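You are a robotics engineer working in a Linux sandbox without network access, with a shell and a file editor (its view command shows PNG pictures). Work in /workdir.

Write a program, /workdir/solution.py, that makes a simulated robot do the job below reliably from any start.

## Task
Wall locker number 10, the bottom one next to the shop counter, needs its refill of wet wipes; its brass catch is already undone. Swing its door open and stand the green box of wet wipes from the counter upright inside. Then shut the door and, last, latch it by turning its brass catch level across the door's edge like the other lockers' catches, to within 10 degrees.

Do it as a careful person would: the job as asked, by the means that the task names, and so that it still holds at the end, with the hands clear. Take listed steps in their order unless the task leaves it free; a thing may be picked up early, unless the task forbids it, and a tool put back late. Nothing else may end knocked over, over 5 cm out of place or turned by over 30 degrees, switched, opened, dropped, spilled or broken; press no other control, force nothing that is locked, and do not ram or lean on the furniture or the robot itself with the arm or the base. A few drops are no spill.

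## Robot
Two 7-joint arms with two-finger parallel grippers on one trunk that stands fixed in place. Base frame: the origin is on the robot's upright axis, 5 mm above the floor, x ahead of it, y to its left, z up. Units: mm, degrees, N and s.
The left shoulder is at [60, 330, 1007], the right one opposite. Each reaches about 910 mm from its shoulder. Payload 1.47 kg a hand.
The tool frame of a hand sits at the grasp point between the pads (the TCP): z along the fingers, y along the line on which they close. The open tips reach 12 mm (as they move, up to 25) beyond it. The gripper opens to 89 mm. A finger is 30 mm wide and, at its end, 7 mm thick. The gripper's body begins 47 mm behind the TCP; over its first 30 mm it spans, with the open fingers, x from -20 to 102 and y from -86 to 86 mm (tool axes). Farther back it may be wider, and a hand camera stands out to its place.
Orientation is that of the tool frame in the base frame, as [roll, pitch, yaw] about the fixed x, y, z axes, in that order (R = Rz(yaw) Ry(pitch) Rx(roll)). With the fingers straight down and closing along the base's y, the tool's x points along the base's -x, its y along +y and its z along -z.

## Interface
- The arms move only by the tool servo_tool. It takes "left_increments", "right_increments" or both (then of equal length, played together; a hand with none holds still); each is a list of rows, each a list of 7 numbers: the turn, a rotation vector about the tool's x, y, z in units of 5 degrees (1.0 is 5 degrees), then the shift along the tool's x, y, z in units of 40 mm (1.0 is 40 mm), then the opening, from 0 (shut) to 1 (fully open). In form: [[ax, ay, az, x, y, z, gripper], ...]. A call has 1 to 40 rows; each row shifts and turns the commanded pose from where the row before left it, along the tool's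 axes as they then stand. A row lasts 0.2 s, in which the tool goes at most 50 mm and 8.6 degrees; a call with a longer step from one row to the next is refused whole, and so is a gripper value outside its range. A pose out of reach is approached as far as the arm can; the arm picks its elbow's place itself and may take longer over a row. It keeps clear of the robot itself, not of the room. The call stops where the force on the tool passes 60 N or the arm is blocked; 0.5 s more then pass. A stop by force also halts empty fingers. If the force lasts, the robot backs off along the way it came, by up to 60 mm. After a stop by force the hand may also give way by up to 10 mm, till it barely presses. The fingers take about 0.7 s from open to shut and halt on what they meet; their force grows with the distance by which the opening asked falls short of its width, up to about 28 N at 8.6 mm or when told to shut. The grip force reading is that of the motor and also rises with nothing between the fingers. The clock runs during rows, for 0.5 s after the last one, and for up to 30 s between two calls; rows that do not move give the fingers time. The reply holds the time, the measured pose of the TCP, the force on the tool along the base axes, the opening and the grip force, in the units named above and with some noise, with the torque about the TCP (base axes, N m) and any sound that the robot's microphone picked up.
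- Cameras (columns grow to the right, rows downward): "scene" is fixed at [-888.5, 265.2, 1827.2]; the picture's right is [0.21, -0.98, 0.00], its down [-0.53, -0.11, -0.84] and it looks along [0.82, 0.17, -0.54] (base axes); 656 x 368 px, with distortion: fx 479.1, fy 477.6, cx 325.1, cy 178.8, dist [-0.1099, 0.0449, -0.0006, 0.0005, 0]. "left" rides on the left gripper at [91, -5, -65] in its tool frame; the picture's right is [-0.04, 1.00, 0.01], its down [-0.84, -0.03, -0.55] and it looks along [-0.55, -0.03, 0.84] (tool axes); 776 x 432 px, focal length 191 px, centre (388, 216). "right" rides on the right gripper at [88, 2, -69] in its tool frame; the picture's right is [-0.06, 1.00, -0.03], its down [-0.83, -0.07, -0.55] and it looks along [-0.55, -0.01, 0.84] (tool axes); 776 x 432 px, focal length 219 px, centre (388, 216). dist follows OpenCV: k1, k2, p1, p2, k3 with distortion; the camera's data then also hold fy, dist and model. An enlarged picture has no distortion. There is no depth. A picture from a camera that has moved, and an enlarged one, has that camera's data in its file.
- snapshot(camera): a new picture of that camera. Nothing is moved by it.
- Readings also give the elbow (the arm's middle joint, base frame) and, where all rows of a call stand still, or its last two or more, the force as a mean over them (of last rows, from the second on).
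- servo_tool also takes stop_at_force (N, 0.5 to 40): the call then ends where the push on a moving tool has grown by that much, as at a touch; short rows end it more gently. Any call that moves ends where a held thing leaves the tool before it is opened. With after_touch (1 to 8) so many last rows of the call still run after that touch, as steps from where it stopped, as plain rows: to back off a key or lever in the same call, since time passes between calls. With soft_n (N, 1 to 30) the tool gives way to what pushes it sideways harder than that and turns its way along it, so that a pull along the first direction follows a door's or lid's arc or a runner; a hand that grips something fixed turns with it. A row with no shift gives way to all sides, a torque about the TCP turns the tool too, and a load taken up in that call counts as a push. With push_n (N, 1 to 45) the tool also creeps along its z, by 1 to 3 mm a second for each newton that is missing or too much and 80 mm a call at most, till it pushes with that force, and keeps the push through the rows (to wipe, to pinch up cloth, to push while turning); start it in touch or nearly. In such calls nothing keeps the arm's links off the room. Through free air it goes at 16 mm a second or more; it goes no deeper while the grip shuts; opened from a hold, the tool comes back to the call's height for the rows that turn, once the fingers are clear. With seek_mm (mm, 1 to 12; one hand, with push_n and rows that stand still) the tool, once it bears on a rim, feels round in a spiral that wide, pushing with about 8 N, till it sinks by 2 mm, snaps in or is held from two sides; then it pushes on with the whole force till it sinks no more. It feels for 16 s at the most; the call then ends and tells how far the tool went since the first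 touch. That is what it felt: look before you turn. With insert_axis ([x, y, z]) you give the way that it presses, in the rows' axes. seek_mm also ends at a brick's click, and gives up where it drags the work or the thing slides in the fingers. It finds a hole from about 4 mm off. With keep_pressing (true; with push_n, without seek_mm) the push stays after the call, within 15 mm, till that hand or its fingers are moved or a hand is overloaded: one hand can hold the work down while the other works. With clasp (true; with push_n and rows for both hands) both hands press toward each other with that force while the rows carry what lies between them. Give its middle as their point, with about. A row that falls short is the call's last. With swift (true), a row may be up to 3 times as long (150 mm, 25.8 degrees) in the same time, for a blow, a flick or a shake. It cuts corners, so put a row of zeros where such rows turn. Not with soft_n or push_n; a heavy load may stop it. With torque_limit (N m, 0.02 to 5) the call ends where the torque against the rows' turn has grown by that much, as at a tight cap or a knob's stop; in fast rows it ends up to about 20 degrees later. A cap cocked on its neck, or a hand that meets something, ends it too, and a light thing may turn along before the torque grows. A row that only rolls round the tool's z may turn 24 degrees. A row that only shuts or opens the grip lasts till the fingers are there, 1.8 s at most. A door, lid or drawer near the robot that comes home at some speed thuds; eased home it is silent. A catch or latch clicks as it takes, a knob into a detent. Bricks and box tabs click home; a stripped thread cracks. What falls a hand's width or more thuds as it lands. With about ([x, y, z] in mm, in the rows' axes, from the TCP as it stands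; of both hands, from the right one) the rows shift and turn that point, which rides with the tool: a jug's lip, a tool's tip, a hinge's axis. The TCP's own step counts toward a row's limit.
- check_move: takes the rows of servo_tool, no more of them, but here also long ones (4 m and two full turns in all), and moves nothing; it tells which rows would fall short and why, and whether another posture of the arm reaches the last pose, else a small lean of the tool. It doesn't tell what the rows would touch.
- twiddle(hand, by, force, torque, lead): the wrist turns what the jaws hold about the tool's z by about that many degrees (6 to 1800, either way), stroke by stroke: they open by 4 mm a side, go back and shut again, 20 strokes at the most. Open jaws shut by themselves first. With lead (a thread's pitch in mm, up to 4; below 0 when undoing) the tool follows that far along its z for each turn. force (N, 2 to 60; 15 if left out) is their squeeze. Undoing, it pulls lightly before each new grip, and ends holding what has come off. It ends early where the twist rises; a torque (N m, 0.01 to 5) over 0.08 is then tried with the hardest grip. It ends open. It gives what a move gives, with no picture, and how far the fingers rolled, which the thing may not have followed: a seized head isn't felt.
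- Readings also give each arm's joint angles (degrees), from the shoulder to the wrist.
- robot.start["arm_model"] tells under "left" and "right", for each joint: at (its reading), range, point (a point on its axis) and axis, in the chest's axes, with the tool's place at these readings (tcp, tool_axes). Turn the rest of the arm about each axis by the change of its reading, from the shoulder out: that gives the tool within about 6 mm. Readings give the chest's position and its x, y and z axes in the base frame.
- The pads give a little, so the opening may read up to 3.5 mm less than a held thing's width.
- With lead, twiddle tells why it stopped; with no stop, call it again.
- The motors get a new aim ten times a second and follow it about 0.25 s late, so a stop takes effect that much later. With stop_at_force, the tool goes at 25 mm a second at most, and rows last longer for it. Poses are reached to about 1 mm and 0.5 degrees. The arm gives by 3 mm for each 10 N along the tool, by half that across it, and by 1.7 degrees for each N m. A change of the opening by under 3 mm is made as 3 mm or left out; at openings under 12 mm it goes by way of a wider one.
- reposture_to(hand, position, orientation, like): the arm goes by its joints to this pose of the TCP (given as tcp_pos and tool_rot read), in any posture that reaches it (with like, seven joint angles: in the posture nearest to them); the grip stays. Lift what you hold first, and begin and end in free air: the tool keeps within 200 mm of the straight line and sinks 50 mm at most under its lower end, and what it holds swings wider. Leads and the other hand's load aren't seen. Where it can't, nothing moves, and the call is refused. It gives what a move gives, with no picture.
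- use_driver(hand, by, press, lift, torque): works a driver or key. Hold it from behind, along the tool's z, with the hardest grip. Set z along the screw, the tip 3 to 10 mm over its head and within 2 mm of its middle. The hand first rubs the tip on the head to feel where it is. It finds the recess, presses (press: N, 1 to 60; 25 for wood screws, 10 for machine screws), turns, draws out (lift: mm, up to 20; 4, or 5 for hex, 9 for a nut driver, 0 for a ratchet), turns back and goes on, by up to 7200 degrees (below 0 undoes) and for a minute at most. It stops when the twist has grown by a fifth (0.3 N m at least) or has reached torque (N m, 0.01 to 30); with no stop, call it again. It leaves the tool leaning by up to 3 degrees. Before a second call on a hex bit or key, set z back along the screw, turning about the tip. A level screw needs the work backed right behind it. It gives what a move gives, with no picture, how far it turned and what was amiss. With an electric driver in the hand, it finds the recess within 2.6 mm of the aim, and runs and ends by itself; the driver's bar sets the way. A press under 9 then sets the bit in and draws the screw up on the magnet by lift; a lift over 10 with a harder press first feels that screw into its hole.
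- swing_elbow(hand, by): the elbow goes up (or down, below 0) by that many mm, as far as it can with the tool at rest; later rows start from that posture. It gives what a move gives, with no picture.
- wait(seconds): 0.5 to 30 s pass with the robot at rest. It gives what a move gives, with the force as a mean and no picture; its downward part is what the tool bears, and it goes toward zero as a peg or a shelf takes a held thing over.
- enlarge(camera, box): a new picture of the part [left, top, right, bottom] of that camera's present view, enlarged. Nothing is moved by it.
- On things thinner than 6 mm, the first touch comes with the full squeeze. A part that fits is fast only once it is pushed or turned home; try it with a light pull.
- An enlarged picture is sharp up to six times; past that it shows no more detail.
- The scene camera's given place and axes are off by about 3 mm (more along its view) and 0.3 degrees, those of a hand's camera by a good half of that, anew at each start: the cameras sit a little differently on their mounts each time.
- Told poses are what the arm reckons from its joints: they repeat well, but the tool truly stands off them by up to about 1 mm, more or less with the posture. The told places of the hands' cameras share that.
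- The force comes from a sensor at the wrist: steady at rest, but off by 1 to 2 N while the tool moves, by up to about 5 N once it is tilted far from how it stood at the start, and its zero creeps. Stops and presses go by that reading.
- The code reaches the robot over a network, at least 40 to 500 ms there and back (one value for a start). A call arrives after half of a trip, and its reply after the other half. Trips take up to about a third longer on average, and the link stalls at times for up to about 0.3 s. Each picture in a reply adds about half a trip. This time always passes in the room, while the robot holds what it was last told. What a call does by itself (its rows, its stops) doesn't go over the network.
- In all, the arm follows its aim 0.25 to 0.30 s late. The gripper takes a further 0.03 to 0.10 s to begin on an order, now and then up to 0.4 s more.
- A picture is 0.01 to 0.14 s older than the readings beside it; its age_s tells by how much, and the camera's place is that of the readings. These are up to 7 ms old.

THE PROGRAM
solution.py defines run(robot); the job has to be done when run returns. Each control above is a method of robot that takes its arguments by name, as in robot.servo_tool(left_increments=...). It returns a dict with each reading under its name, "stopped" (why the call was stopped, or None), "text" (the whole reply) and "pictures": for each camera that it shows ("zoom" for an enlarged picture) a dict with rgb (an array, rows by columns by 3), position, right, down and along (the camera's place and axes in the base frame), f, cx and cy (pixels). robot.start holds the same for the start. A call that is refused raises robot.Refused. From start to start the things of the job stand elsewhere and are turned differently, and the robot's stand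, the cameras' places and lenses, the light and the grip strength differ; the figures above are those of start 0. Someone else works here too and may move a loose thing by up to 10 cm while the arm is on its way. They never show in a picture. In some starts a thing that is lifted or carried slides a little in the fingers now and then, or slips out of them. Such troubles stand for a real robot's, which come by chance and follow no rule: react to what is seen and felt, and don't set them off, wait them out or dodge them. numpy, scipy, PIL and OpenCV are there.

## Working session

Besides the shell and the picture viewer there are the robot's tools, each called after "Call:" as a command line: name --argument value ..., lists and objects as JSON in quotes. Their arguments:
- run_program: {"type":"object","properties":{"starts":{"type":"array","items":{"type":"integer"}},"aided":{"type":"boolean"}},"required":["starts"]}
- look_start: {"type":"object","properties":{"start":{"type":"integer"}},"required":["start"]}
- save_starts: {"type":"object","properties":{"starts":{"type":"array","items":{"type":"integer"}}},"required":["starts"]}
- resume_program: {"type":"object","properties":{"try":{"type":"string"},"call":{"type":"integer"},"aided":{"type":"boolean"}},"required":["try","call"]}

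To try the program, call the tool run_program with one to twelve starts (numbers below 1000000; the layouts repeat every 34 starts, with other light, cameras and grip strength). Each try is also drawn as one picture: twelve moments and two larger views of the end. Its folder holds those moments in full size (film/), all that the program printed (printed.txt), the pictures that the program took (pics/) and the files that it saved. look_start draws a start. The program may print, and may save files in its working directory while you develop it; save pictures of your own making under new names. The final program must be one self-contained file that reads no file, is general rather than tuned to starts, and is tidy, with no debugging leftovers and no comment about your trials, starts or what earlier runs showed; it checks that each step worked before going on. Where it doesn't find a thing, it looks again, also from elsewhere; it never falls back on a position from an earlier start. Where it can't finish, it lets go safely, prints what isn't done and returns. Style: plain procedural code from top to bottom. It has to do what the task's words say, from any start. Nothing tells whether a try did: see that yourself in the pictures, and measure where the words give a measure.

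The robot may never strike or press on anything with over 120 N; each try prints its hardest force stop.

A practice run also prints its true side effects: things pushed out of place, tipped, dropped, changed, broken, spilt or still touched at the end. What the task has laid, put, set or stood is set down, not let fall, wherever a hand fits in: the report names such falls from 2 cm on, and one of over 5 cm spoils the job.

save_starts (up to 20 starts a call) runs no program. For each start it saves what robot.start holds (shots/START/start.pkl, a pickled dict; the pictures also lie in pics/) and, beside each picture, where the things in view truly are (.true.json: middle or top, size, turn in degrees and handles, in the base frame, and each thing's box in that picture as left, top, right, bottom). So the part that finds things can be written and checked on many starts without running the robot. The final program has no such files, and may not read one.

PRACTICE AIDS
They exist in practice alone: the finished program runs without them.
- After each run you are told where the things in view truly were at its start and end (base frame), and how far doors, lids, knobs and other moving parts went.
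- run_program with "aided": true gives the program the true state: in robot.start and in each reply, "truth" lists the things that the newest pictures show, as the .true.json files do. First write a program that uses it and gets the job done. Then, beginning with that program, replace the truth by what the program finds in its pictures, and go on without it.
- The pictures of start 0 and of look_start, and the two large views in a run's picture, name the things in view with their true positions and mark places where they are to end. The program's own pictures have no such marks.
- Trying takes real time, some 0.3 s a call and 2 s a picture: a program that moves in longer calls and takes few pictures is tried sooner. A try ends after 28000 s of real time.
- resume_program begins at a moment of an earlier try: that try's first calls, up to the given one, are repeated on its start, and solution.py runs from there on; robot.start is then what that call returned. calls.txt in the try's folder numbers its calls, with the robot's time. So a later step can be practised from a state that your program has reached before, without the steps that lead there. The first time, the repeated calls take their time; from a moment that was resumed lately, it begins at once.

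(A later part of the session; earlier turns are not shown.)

```bash
cd /workdir && ls && wc -l src/*.py dev/*.py && cat src/a_head.py src/b_kin.py
```

```text
dev
pics
runs
sheet.py
shots
solution.py
src
start0
util.py
  115 src/a_head.py
  321 src/b_kin.py
  160 src/c_move.py
  243 src/g_box.py
  108 src/h_door.py
   48 src/i_main.py
   31 dev/aid.py
   91 dev/base.py
   30 dev/e1.py
   64 dev/e2.py
   38 dev/e3.py
   24 dev/e4.py
   18 dev/e5.py
    7 dev/e6.py
   18 dev/e7.py
   14 dev/e8.py
   73 dev/fake.py
   25 dev/hs.py
   10 dev/m1.py
   14 dev/m2.py
    9 dev/off.py
    5 dev/rs.py
   38 dev/sph.py
   46 dev/spy.py
   18 dev/t1.py
   31 dev/t2.py
   11 dev/t3.py
    7 dev/t4.py
    6 dev/t5.py
    7 dev/t6.py
   20 dev/t7.py
   14 dev/t8.py
   15 dev/t9.py
   19 dev/wrap.py
 1698 total
"""Put the box of wet wipes into wall locker 10, shut its door and latch it.

Lengths are in mm, angles in degrees, and poses are 4 x 4 matrices.
The locker frame has its origin at the foot of door 10's hinge, with x into
the wall, y toward the counter and z up. job.site is its pose in the base frame.
"""
import itertools
from types import SimpleNamespace

import cv2
import numpy as np
from scipy.spatial.transform import Rotation

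HANDS = ("left", "right")
FULL_OPENING = 89.0
SLACK_GRIP, LIGHT_GRIP, FIRM_GRIP = 7.0, 9.5, 21.0  # in N
LINK_MARGINS = np.array([0, 10, 20, 20, 15, 10, 0])

# The shape of the lockers, in the locker frame.
DOOR_WIDTH, DOOR_THICKNESS = 266.0, 12.0
DOOR_BOTTOM, DOOR_TOP = -3.0, 225.0
COLUMN_PITCH, ROW_PITCH = 290.0, 240.0
KNOB = (-20.6, -228.2, 50.0)
CATCH = (-0.7, -277.2, 130.0)
LOCKER_FLOOR = 0.0
COUNTER_TOP = -156.0
DOOR_OPEN = 84.0

# Blocks that the arms keep out of, as (low corner, high corner).
ROOM_BLOCKS = [
    ((0, -850, 222), (300, 22, 1200)),          # lockers above number 10
    ((0, -850, -14), (300, -262, 222)),         # lockers beside it
    ((0, -4, -14), (300, 22, 222)),             # its outer wall
    ((10, -262, -14), (300, -4, 0)),            # its floor
    ((-30, -288, 275), (0, -214, 1200)),        # knobs and catches above it
    ((-30, -580, 35), (0, -504, 1200)),         # those of the middle column
    ((-30, -870, 35), (0, -794, 1200)),         # those of the far column
    ((270, -2000, -1100), (400, 2000, 1200)),   # wall
    ((-2000, -1400, -1100), (300, -965, 1200)),  # shop shelves
    ((-2000, 120, -1100), (300, 900, -156)),    # counter
    ((-222, 297, -156), (200, 800, -52)),       # till
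    ((-115, 275, -110), (70, 300, -68)),        # its drawer's handle
    ((-215, 325, -156), (200, 800, -18)),       # its front keys
    ((-215, 380, -156), (200, 800, 30)),        # its keyboard
    ((-215, 560, -156), (200, 800, 220)),       # its display
    ((-560, 135, -156), (-215, 440, -105)),     # card reader
    ((-2000, 135, -156), (-560, 900, -75)),     # tins and scales
    ((-2000, 400, -156), (-215, 900, -20)),     # things at the counter's back
    ((-1000, 330, -156), (-620, 900, 300)),     # press
]
OVER_COUNTER = ((-480, 115, -156), (200, 400, -20))  # where a loose box may turn up
BODY_BLOCKS = [
    ((-140, -470, 680), (180, 470, 742)),       # plate, in the base frame
    ((-140, -38, 740), (-62, 38, 1500)),        # mast
    ((-160, -100, 1470), (10, 100, 1620)),      # head
]


class Trouble(Exception):
    """A step did not work."""


class Slipped(Trouble):
    """The box has left the hand."""


# ---------------------------------------------------------------- geometry

def shift(x=0.0, y=0.0, z=0.0):
    pose = np.eye(4)
    pose[:3, 3] = x, y, z
    return pose


def turn(axis, degrees):
    i, j = {"x": (1, 2), "y": (2, 0), "z": (0, 1)}[axis]
    cos, sin = np.cos(np.radians(degrees)), np.sin(np.radians(degrees))
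    pose = np.eye(4)
    pose[i, i], pose[i, j], pose[j, i], pose[j, j] = cos, -sin, sin, cos
    return pose


def moved(pose, points):
    return np.asarray(points, float) @ pose[:3, :3].T + pose[:3, 3]


def unit(vectors):
    return vectors / (np.linalg.norm(vectors, axis=-1, keepdims=True) + 1e-12)


def step_between(a, b):
    """The shift and the rotation vector from pose a to pose b, in a's axes."""
    step = np.linalg.inv(a) @ b
    return step[:3, 3], np.degrees(Rotation.from_matrix(step[:3, :3]).as_rotvec())


def blend(a, b, count):
    """Evenly spaced poses after a, up to and including b."""
    way, rotation = step_between(a, b)
    poses = []
    for share in np.arange(1, count + 1) / count:
        step = shift(*way * share)
        step[:3, :3] = Rotation.from_rotvec(np.radians(rotation) * share).as_matrix()
        poses.append(a @ step)
    return poses


def corners(low, high):
    return np.array(list(itertools.product(*zip(low, high))), float)


# The tool with its fingers along x and its camera on top.
LEVEL_TOOL = turn("y", 90) @ turn("z", 180)


# ---------------------------------------------------------------- arm model

def build_arm(start, hand):
    """Joint screws and a cover of balls (link, centre, radius) for one arm."""
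    model = start["arm_model"][hand]
    chest = shift(*start["chest position"])
    chest[:3, :3] = np.array(start["chest axes"]).T
    points = moved(chest, model["point"])
    axes = unit(np.array(model["axis"]) @ chest[:3, :3].T)
    tool = shift(*model["tcp"])
    tool[:3, :3] = Rotation.from_matrix(np.array(model["tool_axes"]).T).as_matrix()
    tool = chest @ tool
    screws = np.zeros((7, 4, 4))
    screws[:, :3, :3] = np.cross(np.eye(3), axes[:, None])
    screws[:, :3, 3] = np.cross(points, axes)

    _, out2, upper, in4, fore, in6, along = axes * (1 if hand == "right" else -1)
    shoulder, elbow, wrist, flange = points[[1, 3, 5, 6]]
    root, knee = wrist - 342 * fore, flange - 97 * along
    balls = [
        (0, shoulder - (0, 0, 200), 58), (0, shoulder - (0, 0, 100), 56), (0, shoulder, 56),
        (1, shoulder + 50 * out2, 56), (1, shoulder + 90 * upper + 45 * out2, 56),
        (1, shoulder + 165 * upper + 15 * out2, 58), (2, shoulder + 240 * upper, 54),
        (2, elbow + 12 * in4, 56), (3, elbow - 50 * in4, 56),
        (3, (elbow + root) / 2 + 65 * fore - 50 * in4, 56),
        (3, root + 135 * fore - 25 * in4, 66), (4, root + 200 * fore, 50),
        (4, root + 270 * fore - 35 * in6, 50), (4, wrist - 50 * in6, 50), (5, wrist, 54),
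        (5, (wrist + knee) / 2, 54), (5, knee, 56), (5, knee + 50 * along, 48),
    ]
    link, centre, radius = (np.array(column) for column in zip(*balls))
    return SimpleNamespace(at=np.array(model["at"]), limits=np.array(model["range"]).T,
                           points=points, axes=axes, screws=screws, tool=tool,
                           link=link, centre=centre, radius=radius)


def link_motions(arm, joints):
    """For each row of joint angles, how each link has moved since the start."""
    angle = np.radians(joints - arm.at)[..., None, None]
    motions = (np.eye(4) + np.sin(angle) * arm.screws
               + (1 - np.cos(angle)) * (arm.screws @ arm.screws))
    for i in range(1, 7):
        motions[:, i] = motions[:, i - 1] @ motions[:, i]
    return motions


def tool_at(arm, joints):
    return link_motions(arm, joints[None])[0, 6] @ arm.tool


def reach(arm, joints, targets, rounds):
    """Take each posture toward its target with the least joint motion, as the servo does."""
    joints = joints.copy()
    busy = np.arange(len(joints))
    for _ in range(rounds):
        motions = link_motions(arm, joints[busy])
        tools = motions[:, 6] @ arm.tool
        twist = targets[busy, :3, :3] @ tools[:, :3, :3].transpose(0, 2, 1)
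        sines = (twist - twist.transpose(0, 2, 1))[:, [2, 0, 1], [1, 2, 0]] / 2
        angle = np.arctan2(np.linalg.norm(sines, axis=1), (np.trace(twist, 0, 1, 2) - 1) / 2)
        error = np.c_[(targets[busy, :3, 3] - tools[:, :3, 3]) / 300, unit(sines) * angle[:, None]]
        off = np.linalg.norm(error, axis=1) > 0.002
        busy, motions, tools, error = busy[off], motions[off], tools[off], error[off]
        if not len(busy):
            break
        axes = np.einsum("njab,jb->nja", motions[..., :3, :3], arm.axes)
        points = np.einsum("njab,jb->nja", motions[..., :3, :3], arm.points) + motions[..., :3, 3]
        rates = np.concatenate([np.cross(axes, tools[:, None, :3, 3] - points) / 300, axes], 2)
        gram = rates.transpose(0, 2, 1) @ rates + 0.001 * np.eye(6)
        step = np.degrees(rates @ np.linalg.solve(gram, error[..., None]))[..., 0]
        step /= np.maximum(1, np.abs(step).max(1, keepdims=True) / 25)
        joints[busy] = (joints[busy] + step + 180) % 360 - 180
    arrived = np.ones(len(joints), bool)
    arrived[busy] = False
    return joints, arrived


def joint_room(arm, joints):
    """Degrees left to the nearest joint limit or to a fully stretched elbow."""
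    to_limit = np.minimum(joints - arm.limits[0], arm.limits[1] - joints).min(-1)
    return np.minimum(to_limit, joints[..., 3] - 27)


def elbow_is_up(joints):
    """Whether a posture is of the kind that reposture_to finds reliably."""
    _, lean, swivel, _, _, wrist, _ = np.moveaxis(joints, -1, 0)
    return (lean > -38) & ((lean < 42) | (abs(swivel) < np.where(wrist > 10, 110, 60)))


def tip_reach(opening):
    """How far the finger tips stand beyond the TCP."""
    return 25 - 13 * (opening / FULL_OPENING) ** 2.5


def hand_balls(opening):
    """A cover of the gripper and its camera: x, y, z and radius in the tool frame."""
    tip, half = tip_reach(opening), opening / 2
    balls = [(-37, 0, -91, 25), (-37, 0, -110, 25), (93, 0, -80, 29), (62, 0, -106, 19),
             (0, 0, -150, 53), (0, 42, -165, 22)]
    for side in (1, -1):
        balls += [(7, side * (half + 3), tip - 8, 7), (-7, side * (half + 3), tip - 8, 7),
                  (0, side * (half + 5), tip - 32, 16), (0, side * (half + 16), tip - 56, 18),
                  (0, side * (52 + 0.4 * half), -70, 19), (0, side * 25, -76, 34),
                  (0, side * 18, -110, 42)]
    return np.array(balls, float)


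LOADED_HAND = np.r_[hand_balls(FULL_OPENING), [(0, 0, 45, 90)]]


def arm_balls(arm, joints, on_tool):
    """Centres, radii and link numbers of the balls round the arm and what it carries."""
    motions = link_motions(arm, joints)
    link = np.r_[arm.link, np.full(len(on_tool), 6)]
    rest = np.r_[arm.centre, moved(arm.tool, on_tool[:, :3])]
    centres = np.empty((len(joints), len(link), 3), np.float32)
    for i in range(7):
        centres[:, link == i] = (rest[link == i] @ motions[:, i, :3, :3].transpose(0, 2, 1)
                                 + motions[:, i, None, :3, 3])
    return centres, np.r_[arm.radius, on_tool[:, 3]].astype(np.float32), link


# ---------------------------------------------------------------- keeping clear

def joints_of(job, hand):
    return np.array(job.readings[hand + "_joint angles"], float)


def tool_of(job, hand):
    pose = shift(*job.readings[hand + "_tcp_pos"])
    pose[:3, :3] = Rotation.from_euler("xyz", job.readings[hand + "_tool_rot"], True).as_matrix()
    return pose


def other(hand):
    return "left" if hand == "right" else "right"


def door_pose(job, angle):
    return job.site @ turn("z", -angle)


def box_pose(job):
    """job.box is given in the base frame, or in the tool frame of the hand that holds it."""
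    return tool_of(job, job.holder) @ job.box if job.holder else job.box


def box_balls(job, pose):
    quarter = job.box_size * (0.25, 0, 0.25)
    centres = moved(pose, np.unique(corners(-quarter, quarter), axis=0))
    return np.c_[centres, np.full(4, np.linalg.norm(job.box_size / 2 - quarter))]


def obstacles(job, door=None, box=True, catch=True):
    """The blocks to keep out of, each as (pose, low corner, high corner)."""
    leaf = door_pose(job, job.door if door is None else door)
    blocks = [(job.site, *block) for block in ROOM_BLOCKS]
    blocks += [(np.eye(4), *block) for block in BODY_BLOCKS]
    blocks.append((leaf, (0, -DOOR_WIDTH, DOOR_BOTTOM), (DOOR_THICKNESS, 0, DOOR_TOP)))
    blocks.append((leaf @ shift(*KNOB), (-6, -9, -9), (20, 9, 9)))
    if catch:
        blocks.append((job.site @ shift(*CATCH), (-28, -8, -15), (0, 8, 38)))
    if box and job.box is not None:
        blocks.append((box_pose(job), -job.box_size / 2, job.box_size / 2))
    return blocks


def ball_gaps(centres_a, radii_a, centres_b, radii_b):
    squares = ((centres_a ** 2).sum(-1)[..., None] + (centres_b ** 2).sum(-1)[..., None, :]
               - 2 * centres_a @ np.swapaxes(centres_b, -1, -2))
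    return (np.sqrt(np.maximum(squares, 0)) - radii_a[:, None] - radii_b).min((1, 2))


def block_distance(points, blocks):
    """How far each point is from the nearest block."""
    flat = points.reshape(-1, 3).T.astype(np.float32)
    nearest = np.full(flat.shape[1], np.inf, np.float32)
    for pose, low, high in blocks:
        middle = moved(pose, np.add(low, high) / 2).astype(np.float32)
        half = (np.subtract(high, low) / 2).astype(np.float32)
        local = pose[:3, :3].T.astype(np.float32) @ (flat - middle[:, None])
        nearest = np.minimum(nearest, (np.maximum(np.abs(local) - half[:, None], 0) ** 2).sum(0))
    return np.sqrt(nearest).reshape(points.shape[:-1])


def clearance(job, hand, joints, blocks, on_tool, other_joints):
    """For each posture, the gap to spare to the room, the other arm and the arm itself."""
    centres, radii, link = arm_balls(job.arms[hand], joints, on_tool)
    free = link > 0
    margins = radii + LINK_MARGINS[link]
    gaps = [(block_distance(centres[:, free], blocks) - margins[free]).min(1)]
    for outer, inner in ((link >= 3, link == 0), (link >= 5, link <= 2), (link == 6, link <= 4)):
        gaps.append(ball_gaps(centres[:, outer], radii[outer], centres[:, inner], radii[inner]))
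    others, other_radii, other_link = arm_balls(job.arms[other(hand)], other_joints[None],
                                                hand_balls(FULL_OPENING))
    other_margins = other_radii + LINK_MARGINS[other_link]
    gaps.append(ball_gaps(centres[:, free], margins[free], others, other_margins))
    return np.min(gaps, 0)


def plan_parking(job, hand):
    """A folded posture that keeps an idle arm away from the work and the furniture."""
    start = job.arms[hand].at
    postures = np.array([(swing, lean, 0, bend, 0, 180 - lean - bend, start[6])
                         for swing in range(-70, 21, 10)
                         for lean, bend in ((-10, 65), (-20, 70), (-30, 85))], float)
    gaps = clearance(job, hand, postures, obstacles(job, door=60), LOADED_HAND,
                     joints_of(job, other(hand)))
    centres, radii, link = arm_balls(job.arms[hand], postures, LOADED_HAND)
    work = np.r_[moved(job.site, [(-200, -200, 150), (-250, 100, 150)]),
                 [job.arms[other(hand)].points[1] + (100, 0, 250)]]
    away = np.linalg.norm(centres[:, link > 1, None] - work, axis=-1).min(1)
    score = (10 * np.minimum(gaps, 40) + np.minimum(away, 600).mean(1)
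             - 0.3 * np.abs(postures - start).max(1))
    return postures[np.argmax(score)]


def plan_strokes(job, hand, options, stages, tries=14, other_joints=None, slack=0):
    """The ways in which a hand can follow one of several tool paths, the best first.

    An option is (poses, cost); a stage, one per pose, is (blocks, balls on the tool).
    The other arm counts as parked unless its joints are given.
    """
    arm, now = job.arms[hand], joints_of(job, hand)
    if other_joints is None:
        other_joints = job.parking[other(hand)]
    paths = np.array([poses for poses, _ in options]).reshape(-1, len(stages), 4, 4)
    knees = paths[..., :3, 3] - 247 * paths[..., :3, 2]
    within = np.flatnonzero(np.linalg.norm(knees - arm.points[1], axis=-1).max(1) < 725)
    for k, (blocks, on_tool) in enumerate(stages):
        tools = paths[within, k]
        centres = on_tool[:, :3] @ tools[:, :3, :3].transpose(0, 2, 1) + tools[:, None, :3, 3]
        within = within[(block_distance(centres, blocks) > on_tool[:, 3] - slack).all(1)]
    if not len(within):
        return []
    which = np.repeat(within, tries)
    seeds = job.random.uniform((-70, -25, -80, 50, -170, -70, -170),
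                               (70, 55, 80, 140, 170, 140, 170), (len(which), 7))
    ahead, aside, _ = (knees[which, 0] - arm.points[1]).T
    seeds[:, 0] += arm.axes[0, 2] * np.degrees(np.arctan2(aside, ahead))
    seeds[::tries] = now
    joints, good = reach(arm, seeds, paths[which, 0], 40)
    track = joints[:, None]
    for k in range(1, paths.shape[1] + 1):
        good &= joint_room(arm, joints) > 8 - slack
        which, track = which[good], track[good]
        if not len(which):
            return []
        if k < paths.shape[1]:
            joints, good = reach(arm, track[:, -1], paths[which, k], 10)
            good &= np.abs(joints - track[:, -1]).max(1) < 28
            track = np.concatenate([track, joints[:, None]], 1)
    gaps = np.zeros((len(which), 0))
    for k, (blocks, on_tool) in enumerate(stages):
        gap = clearance(job, hand, track[:, k], blocks, on_tool, other_joints) + slack
        which, track, gaps = which[gap > 0], track[gap > 0], np.c_[gaps, gap][gap > 0]
        if not len(which):
            return []
    costs = (np.array([cost for _, cost in options])[which]
             + 1.0 * (25 - np.minimum(gaps, 25)).mean(1)
             + 1.0 * (10 - np.minimum(gaps.min(1), 10))
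             + 1.0 * (28 - np.minimum(joint_room(arm, track).min(1), 28))
             + 0.5 * np.abs(np.diff(track, axis=1)).max((1, 2), initial=0)
             + 12 * (~elbow_is_up(track[:, [0, -1]])).sum(1)
             + 0.03 * np.linalg.norm(track[:, 0] - now, axis=1))
    return [SimpleNamespace(hand=hand, option=which[i], poses=paths[which[i]], track=track[i],
                            stages=stages, cost=costs[i]) for i in np.argsort(costs)]


def plan_travel(job, hand, goal, blocks, on_tool):
    """Postures that lead to the goal along clear straight lines of the joints, or None."""
    arm, others = job.arms[hand], joints_of(job, other(hand))
    ends = np.array([joints_of(job, hand), goal])
    end_gaps = clearance(job, hand, ends, blocks, on_tool, others)
    weights = np.array([1, 1.2, 0.8, 0.8, 0.4, 0.5, 0.2])

    def roomy(postures):
        from_ends = np.abs(postures[:, None] - ends).max(-1)
        wanted = np.minimum((end_gaps - 3 + 0.3 * from_ends).min(1), 15)
        return clearance(job, hand, postures, blocks, on_tool, others) >= wanted

    def clear_lines(froms, tos):
        froms, tos = np.broadcast_arrays(np.atleast_2d(froms), np.atleast_2d(tos))
        clear = np.ones(len(froms), bool)
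        for count in (2, 4, 8, 16, 32, 64, 128):
            open_ = np.flatnonzero(clear & (np.abs(tos - froms).max(1) > count * 1.2))
            if len(open_):
                share = np.arange(1, count, 2)[:, None, None] / count
                between = froms[open_] + share * (tos - froms)[open_]
                clear[open_] = roomy(between.reshape(-1, 7)).reshape(len(share), -1).all(0)
        return clear

    def length(route):
        return np.linalg.norm(np.diff(route, axis=0) * weights, axis=1).sum()

    def shortened(route):
        if len(route) < 3:
            return route
        skipped = np.flatnonzero(clear_lines(route[0], route[1:])).max(initial=0)
        return [route[0]] + shortened(route[1 + skipped:])

    if clear_lines(*ends)[0]:
        return [goal]
    trees = [[ends[0]]], [[goal]]
    for _ in range(12):
        tips = [np.array([branch[-1] for branch in tree]) for tree in trees]
        vias = np.concatenate([np.linspace(*ends, 200)] + [job.random.choice(t, 150) for t in tips])
        vias += job.random.normal(0, job.random.uniform(5, 40, (len(vias), 1)), vias.shape)
        vias = vias[(joint_room(arm, vias) > 8) & elbow_is_up(vias) & roomy(vias)]
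        grown = []
        for tree, tip in zip(trees, tips):
            parents = np.argmin(np.linalg.norm((vias[:, None] - tip) * weights, axis=-1)
                                + [0.3 * length(branch) for branch in tree], axis=1)
            grown.append({i: tree[parents[i]] + [vias[i]]
                          for i in np.flatnonzero(clear_lines(tip[parents], vias))})
            tree += grown[-1].values()
        routes = [grown[0][i] + grown[1][i][-2::-1] for i in grown[0] if i in grown[1]]
        if routes:
            return shortened(min(routes, key=length))[1:]
    return None
```

```bash
cd /workdir && cat src/c_move.py src/g_box.py
```

```text
# ---------------------------------------------------------------- moving

def note(job, reply):
    job.readings.update(reply)
    return reply


def force_on(job, hand):
    return np.array(job.readings[hand + "_wrist_force"], float)


def opening_of(job, hand):
    return float(np.clip(job.readings[hand + "_gripper_width"], 0, FULL_OPENING))


def servo(job, hand, rows, **limits):
    rows = [[*map(float, row), job.grip[hand] / FULL_OPENING] for row in rows]
    return note(job, job.robot.servo_tool(**{hand + "_increments": rows}, **limits))


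def set_grip(job, hand, opening):
    job.grip[hand] = float(opening)
    servo(job, hand, np.zeros((2, 6)))
    return opening_of(job, hand)


def glide(job, hand, poses, speed=100.0, **limits):
    """Move the tool through the poses at about that many mm/s. Returns why it stopped, if so."""
    here, rows = tool_of(job, hand), []
    for pose in poses:
        way, rotation = step_between(here, pose)
        count = max(np.linalg.norm(way) / (0.2 * speed),
                    np.linalg.norm(rotation) / min(0.08 * speed, 8))
        for there in blend(here, pose, int(count) + 1):
            way, rotation = step_between(here, there)
            rows.append([*rotation / 5, *way / 40])
            here = there
    for first in range(0, len(rows), 40):
        stopped = servo(job, hand, rows[first:first + 40], **limits)["stopped"]
        if stopped:
            return stopped
    return None


def hop(job, hand, posture):
    """Go to a posture near the present one. Returns why it stopped, if so."""
    arm = job.arms[hand]
    if elbow_is_up(posture):
        tool = tool_at(arm, posture)
        angles = Rotation.from_matrix(tool[:3, :3]).as_euler("xyz", True)
        try:
            return note(job, job.robot.reposture_to(
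                hand=hand, position=tool[:3, 3].tolist(), orientation=angles.tolist(),
                like=posture.tolist()))["stopped"]
        except job.robot.Refused:
            pass
    between = np.linspace(joints_of(job, hand), posture, 6)[1:]
    return glide(job, hand, [tool_at(arm, joints) for joints in between], speed=150)


def posture_gap(arm, first, second):
    """How far apart the links stand in two postures."""
    centres = arm_balls(arm, np.array([first, second]), hand_balls(FULL_OPENING))[0]
    return np.linalg.norm(centres[0] - centres[1], axis=1).max()


def follow_route(job, hand, route):
    """Go from posture to posture in short hops, for as long as the arm keeps to the route."""
    for goal in route:
        start = joints_of(job, hand)
        for posture in np.linspace(start, goal, int(np.abs(goal - start).max() / 35) + 2)[1:]:
            stopped = hop(job, hand, posture)
            check_hold(job)
            if stopped or posture_gap(job.arms[hand], joints_of(job, hand), posture) > 40:
                return


def squeeze(job, hand):
    """Close the jaws on the box step by step, since a full grip could crush it.

    They stop at job.hold_force, or sooner if the box begins to give. False if they find nothing.
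    """
    firm = 0
    for _ in range(40):
        opening, force = opening_of(job, hand), job.readings[hand + "_grip_force"]
        if opening < job.box_size[1] - 9:
            break
        if not firm and force > SLACK_GRIP and opening < job.box_size[1] + 1.5:
            firm = opening
        if force > SLACK_GRIP and (opening < firm - 2 or job.grip[hand] < opening - 9):
            job.bearable = 0.85 * force
        if force > min(job.hold_force, job.bearable):
            return True
        step = np.clip((job.hold_force - force) / 5, 0.5, 1.5)
        set_grip(job, hand, min(opening - 3.1, job.grip[hand] - step))
    return False


def check_hold(job):
    """Tighten a grip that has gone slack. Raises Slipped if the box has left the hand."""
    if (job.holder and job.readings[job.holder + "_grip_force"]
            < 0.7 * min(job.hold_force, job.bearable) and not squeeze(job, job.holder)):
        job.box, job.holder = box_pose(job), None
        raise Slipped("the box slipped out of the hand")


def travel(job, hand, goal):
    """Bring an arm to a posture round everything known to be in the way."""
    on_tool, blocks = hand_balls(opening_of(job, hand)), obstacles(job, box=job.holder != hand)
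    if job.holder == hand:
        on_tool = np.r_[on_tool, box_balls(job, job.box)]
    elif not job.holder:
        blocks.append((job.site, *OVER_COUNTER))
    for _ in range(8):
        route = plan_travel(job, hand, goal, blocks, on_tool)
        if route is None:
            return False
        follow_route(job, hand, route)
        way, rotation = step_between(tool_of(job, hand), tool_at(job.arms[hand], goal))
        if np.linalg.norm(way) < 10 and np.linalg.norm(rotation) < 4:
            return True
    return False


def park(job, hand):
    parked = posture_gap(job.arms[hand], joints_of(job, hand), job.parking[hand]) <= 40
    return parked or travel(job, hand, job.parking[hand])


def best_first(strokes):
    return sorted(strokes, key=lambda stroke: stroke.cost)


def go_to_start(job, stroke):
    """Bring a hand to where its stroke begins. The other arm is parked if it is in the way."""
    hand, idle = stroke.hand, other(stroke.hand)
    swept, radii, _ = arm_balls(job.arms[hand], stroke.track, LOADED_HAND)
    resting, _, _ = arm_balls(job.arms[idle], joints_of(job, idle)[None], LOADED_HAND)
    if ball_gaps(swept, radii, resting, radii).min() > 60 and travel(job, hand, stroke.track[0]):
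        return True
    return ((park(job, idle) or park(job, hand) and park(job, idle))
            and travel(job, hand, stroke.track[0]))


def line_up(job, strokes, purpose, opening=None):
    """Go to the start of the best stroke that can be reached and followed."""
    for stroke in best_first(strokes)[:12]:
        if opening is not None and job.grip[stroke.hand] != opening:
            set_grip(job, stroke.hand, opening)
        if go_to_start(job, stroke) and can_follow(job, stroke.hand, stroke.poses, stroke.stages):
            return stroke
    raise Trouble(f"found no clear way to {purpose}")


def can_follow(job, hand, poses, stages):
    """Whether the hand can go through these poses from its present posture."""
    return bool(plan_strokes(job, hand, [(poses, 0)], stages, tries=1, slack=6,
                             other_joints=joints_of(job, other(hand))))


# ---------------------------------------------------------------- handling the box

SLANTS = (7, -7, 14, -14, 21, -21, 28, -28)


def box_grasps(job, pitches, anchors, slants):
    """Grasps across the box's thickness, in the box's frame.

    An anchor is how far the fingers aim in from the box's end and down from its top.
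    A slant turns the jaws against the box about the upright, as far as their opening allows.
    """
    half, grasps = job.box_size / 2, []
    palm = np.array([(x, y, -47) for x in range(-24, 25, 12) for y in range(-44, 45, 11)]
                    + [(x, y, -60) for x in (72, 110) for y in (-20, 20)])
    sides = half * np.array(list(itertools.product(np.linspace(-1, 1, 41), (-1, 1),
                                                   np.linspace(-1, 1, 31))))
    for pitch, (inward, below), slant, roll in itertools.product(pitches, anchors, slants,
                                                                 (0, 180)):
        aim = (shift(inward - half[0], 0, half[2] - below) @ turn("z", slant) @ turn("y", pitch)
               @ LEVEL_TOOL @ turn("z", roll))
        for depth in range(4, -15, -2):
            x, y, z = moved(np.linalg.inv(aim @ shift(z=depth)), sides).T
            between = (np.abs(x) < 16) & (z < 13)
            if len(set(sides[between, 1])) < 2:
                break
            span = np.ptp(y[between])
            tool = aim @ shift(0, y[between].min() + span / 2, depth)
            bite = min((half - np.abs(tool[:3, 3])).min(),
                       *(-z[between & (sides[:, 1] * side > 0)].min() + 18 for side in (1, -1)))
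            if (span < FULL_OPENING - 5 and bite > 14
                    and block_distance(moved(tool, palm), [(np.eye(4), -half, half)]).min() > 7):
                cost = 1.5 * abs(slant) + 1.5 * max(24 - bite, 0) + 2 * max(span - 78, 0)
                grasps += [SimpleNamespace(tool=turn("z", end) @ tool, slant=slant, cost=cost)
                           for end in (0, 180)]
                break
    return grasps


def backed(tool, back, up=0.0):
    return shift(z=up) @ tool @ shift(z=-back)


def swivelled(pose, angle):
    """The pose turned about the upright line through it."""
    return shift(*pose[:3, 3]) @ turn("z", angle) @ shift(*-pose[:3, 3]) @ pose


def pick_path(job, grasp, low):
    """Look, come near, grasp, turn the box toward the jaws and lift it in two steps.

    A low path comes straight in, for an arm that has to pass under the lockers.
    """
    tool = job.box @ grasp.tool
    steepness = -tool[2, 2]
    back = 110 - 45 * steepness
    return [backed(tool, back, 8 if low else 72 - back * steepness), backed(tool, 50, 8), tool,
            swivelled(tool, 7 * np.sign(grasp.slant)),
            backed(tool, 0, 25), backed(tool, 0, 30 if low else 70)]


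def take_hold(job, hand, box):
    """Note that the box now sits squarely between the jaws of this hand."""
    held = np.linalg.inv(tool_of(job, hand)) @ box
    squaring = np.eye(4)
    squaring[:3, :3] = Rotation.from_rotvec(
        np.cross(held[:3, 1], (0, np.sign(held[1, 1]), 0))).as_matrix()
    job.holder, job.box = hand, squaring @ held
    job.box[1, 3] = 0


def grip_squarely(job, hand, slant):
    """Grip the standing box. Where it jams at a slant, turn it on the spot and grip again."""
    tool = tool_of(job, hand)
    for _ in range(5):
        if not squeeze(job, hand):
            return False
        excess = opening_of(job, hand) - job.box_size[1]
        if excess < 2 or not slant:
            break
        angle = np.sign(slant) * min(1.3 * excess, 7)
        glide(job, hand, [shift(z=2) @ swivelled(tool, angle)], speed=40)
        set_grip(job, hand, FULL_OPENING)
        glide(job, hand, [tool], speed=60)
    return excess < 5 and squeeze(job, hand)


def least_cost(strokes):
    return min((stroke.cost for stroke in strokes), default=150)


def plan_picking(job):
    """Strokes that pick up the box. Awkward ones are only looked for if there is no easy one."""
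    room, on_tool = obstacles(job, box=False), hand_balls(FULL_OPENING)
    stages = [(room + [(job.site, *OVER_COUNTER)], on_tool)] + [(room, on_tool)] * 5
    strokes = []
    for slants, slack in (((0,), 0), (SLANTS, 0), ((0, *SLANTS), 4)):
        grasps = box_grasps(job, (0, 10, 20, 30, 40, 52, 66, 82),
                            ((24, 20), (26, 36), (26, 58), (44, 28), (58, 26)), slants)
        styles = list(itertools.product(grasps, (False, True)))
        options = [(pick_path(job, grasp, low), grasp.cost + 10 * low + 5 * slack)
                   for grasp, low in styles]
        for hand in HANDS:
            for stroke in plan_strokes(job, hand, options, stages, slack=slack):
                stroke.style = styles[stroke.option]
                strokes.append(stroke)
        if least_cost(strokes) < 25 + 2 * max(slants):
            break
    return strokes


def pick_up_box(job):
    find_box(job)
    stroke = line_up(job, plan_picking(job), "the box", FULL_OPENING)
    hand, (grasp, low) = stroke.hand, stroke.style
    if not approach_box(job, hand, lambda: pick_path(job, grasp, low), stroke.stages):
        return
    path, unloaded = pick_path(job, grasp, low), force_on(job, hand)
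    if not grip_squarely(job, hand, grasp.slant):
        set_grip(job, hand, FULL_OPENING)
        glide(job, hand, path[1::-1])
        return
    take_hold(job, hand, job.box)
    for pose in (shift(z=6) @ path[2], *path[4:]):
        glide(job, hand, [pose], speed=50)
        weight = unloaded[2] - force_on(job, hand)[2]
        if job.hold_force < min(3.5 * weight, FIRM_GRIP):
            job.hold_force = min(4 * weight, FIRM_GRIP)
            squeeze(job, hand)
        check_hold(job)


def approach_box(job, hand, path, stages):
    """Bring the open jaws round the box, looking twice on the way. False if that fails."""
    start = tool_of(job, hand)
    for step, allowed in ((1, 30), (2, 12)):
        aimed = path()[2]
        if not (sight_box(job, hand) and np.linalg.norm((path()[2] - aimed)[:3, 3]) < allowed
                and can_follow(job, hand, path()[1:], stages[1:])
                and not glide(job, hand, path()[1:step + 1], stop_at_force=6)):
            glide(job, hand, [start], speed=60)
            return False
    return True


def place_options(job, grasp):
    """Paths that carry the box into the locker, set it down and draw the hand out."""
    length, thickness, height = job.box_size
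    facing = turn("z", 0 if grasp[0, 2] > 0 else 180)
    options = []
    for angle, depth, lift in itertools.product(range(-15, 61, 15), (32, 22), (18, 10)):
        cos, sin = np.cos(np.radians(angle)), np.sin(np.radians(angle))
        extent = length * cos + thickness * abs(sin)
        spot = shift(depth + extent / 2, -136 + 55 * sin, LOCKER_FLOOR + height / 2)
        held = turn("z", angle) @ facing @ grasp
        for slope in {0, np.tan(np.radians(angle / 2))}:
            carry = [shift(-back, -back * slope, lift) @ spot @ held
                     for back in np.linspace(depth + extent + 30, 0, 5)]
            leave = [shift(-back * cos, -back * sin, 3) @ spot @ held for back in (50, 110)]
            options.append(([job.site @ pose for pose in (*carry, spot @ held, *leave)],
                            0.25 * abs(angle) + (32 - depth) + (18 - lift)))
    return options


def plan_placing(job, hand, grasp, tries=30):
    room = obstacles(job, door=max(job.door, DOOR_OPEN - 2), box=False)
    stages = ([(room, hand_balls(job.box_size[1]))] * 5 + [(room, hand_balls(FULL_OPENING))] * 3)
    return plan_strokes(job, hand, place_options(job, grasp), stages, tries)


def straight_in(tool):
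    return [backed(tool, back) for back in (110, 50, 0)]


def plan_handover(job):
    """Strokes of the free hand that take the box, each with the holder's stroke as its offer."""
    giver, taker, held = job.holder, other(job.holder), np.linalg.inv(job.box)
    grasps = [grasp for grasp in box_grasps(job, (10, 20, 30), ((26, 36), (26, 58)), (0,))
              if np.linalg.norm((grasp.tool - held)[:3, 3]) > 40]
    for grasp in grasps:
        grasp.cost += least_cost(plan_placing(job, taker, grasp.tool, 12))
    spots = [shift(x, y, z) @ turn("z", angle) for x in (280, 370) for y in (-120, 0, 120)
             for z in (1080, 1220) for angle in range(0, 360, 30)]
    leftward = 1 if taker == "right" else -1
    spots = [spot for spot in spots
             if any((spot @ (grasp.tool - held))[1, 2] * leftward > 0.1 for grasp in grasps)]
    room, on_tool = obstacles(job, box=False), hand_balls(FULL_OPENING)
    stages = [(room, on_tool)] * 3
    offers, takes = {}, []
    for offer in plan_strokes(job, giver, [(straight_in(spot @ held)[::-1], 0) for spot in spots],
                              [(room, np.r_[on_tool, box_balls(job, job.box)])] + stages[1:]):
        offers.setdefault(offer.option, offer)
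    for offer in list(offers.values())[:30]:
        options = [(straight_in(spots[offer.option] @ grasp.tool), grasp.cost + offer.cost)
                   for grasp in grasps]
        for take in plan_strokes(job, taker, options, stages, other_joints=offer.track[0])[:1]:
            take.offer, take.grasp = offer, grasps[take.option]
            takes.append(take)
    return takes


def hand_over(job):
    """Pass the box to the other hand, in a grasp that fits into the locker if there is one."""
    giver, taker = job.holder, other(job.holder)
    sight_box(job, giver)
    set_grip(job, taker, FULL_OPENING)
    for take in best_first(plan_handover(job))[:6]:
        if (park(job, taker) and travel(job, giver, take.offer.track[0])
                and travel(job, taker, take.track[0])):
            break
    else:
        raise Trouble("found no way to pass the box to the other hand")
    if not approach_box(job, taker, lambda: straight_in(box_pose(job) @ take.grasp.tool),
                        take.stages):
        return
    if squeeze(job, taker):
        take_hold(job, taker, box_pose(job))
    idle = other(job.holder)
    set_grip(job, idle, FULL_OPENING)
    check_hold(job)
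    glide(job, idle, [backed(tool_of(job, idle), 110)], speed=80)
    check_hold(job)


def place_box(job, strokes):
    stroke = line_up(job, strokes, "the open locker")
    hand, planned = stroke.hand, job.box
    sight_box(job, hand)
    poses = stroke.poses @ planned @ np.linalg.inv(job.box)
    if glide(job, hand, poses[:5], stop_at_force=6):
        check_hold(job)
        glide(job, hand, poses[:1], speed=60)
        return
    touched = glide(job, hand, [shift(z=-12) @ poses[5]], speed=10, stop_at_force=3)
    check_hold(job)
    if not touched:
        glide(job, hand, poses[4::-1], speed=60)
        return
    job.box, job.holder = box_pose(job), None
    set_grip(job, hand, FULL_OPENING)
    glide(job, hand, poses[6:], speed=60)
    job.stowed = box_is_stowed(job, hand)
```

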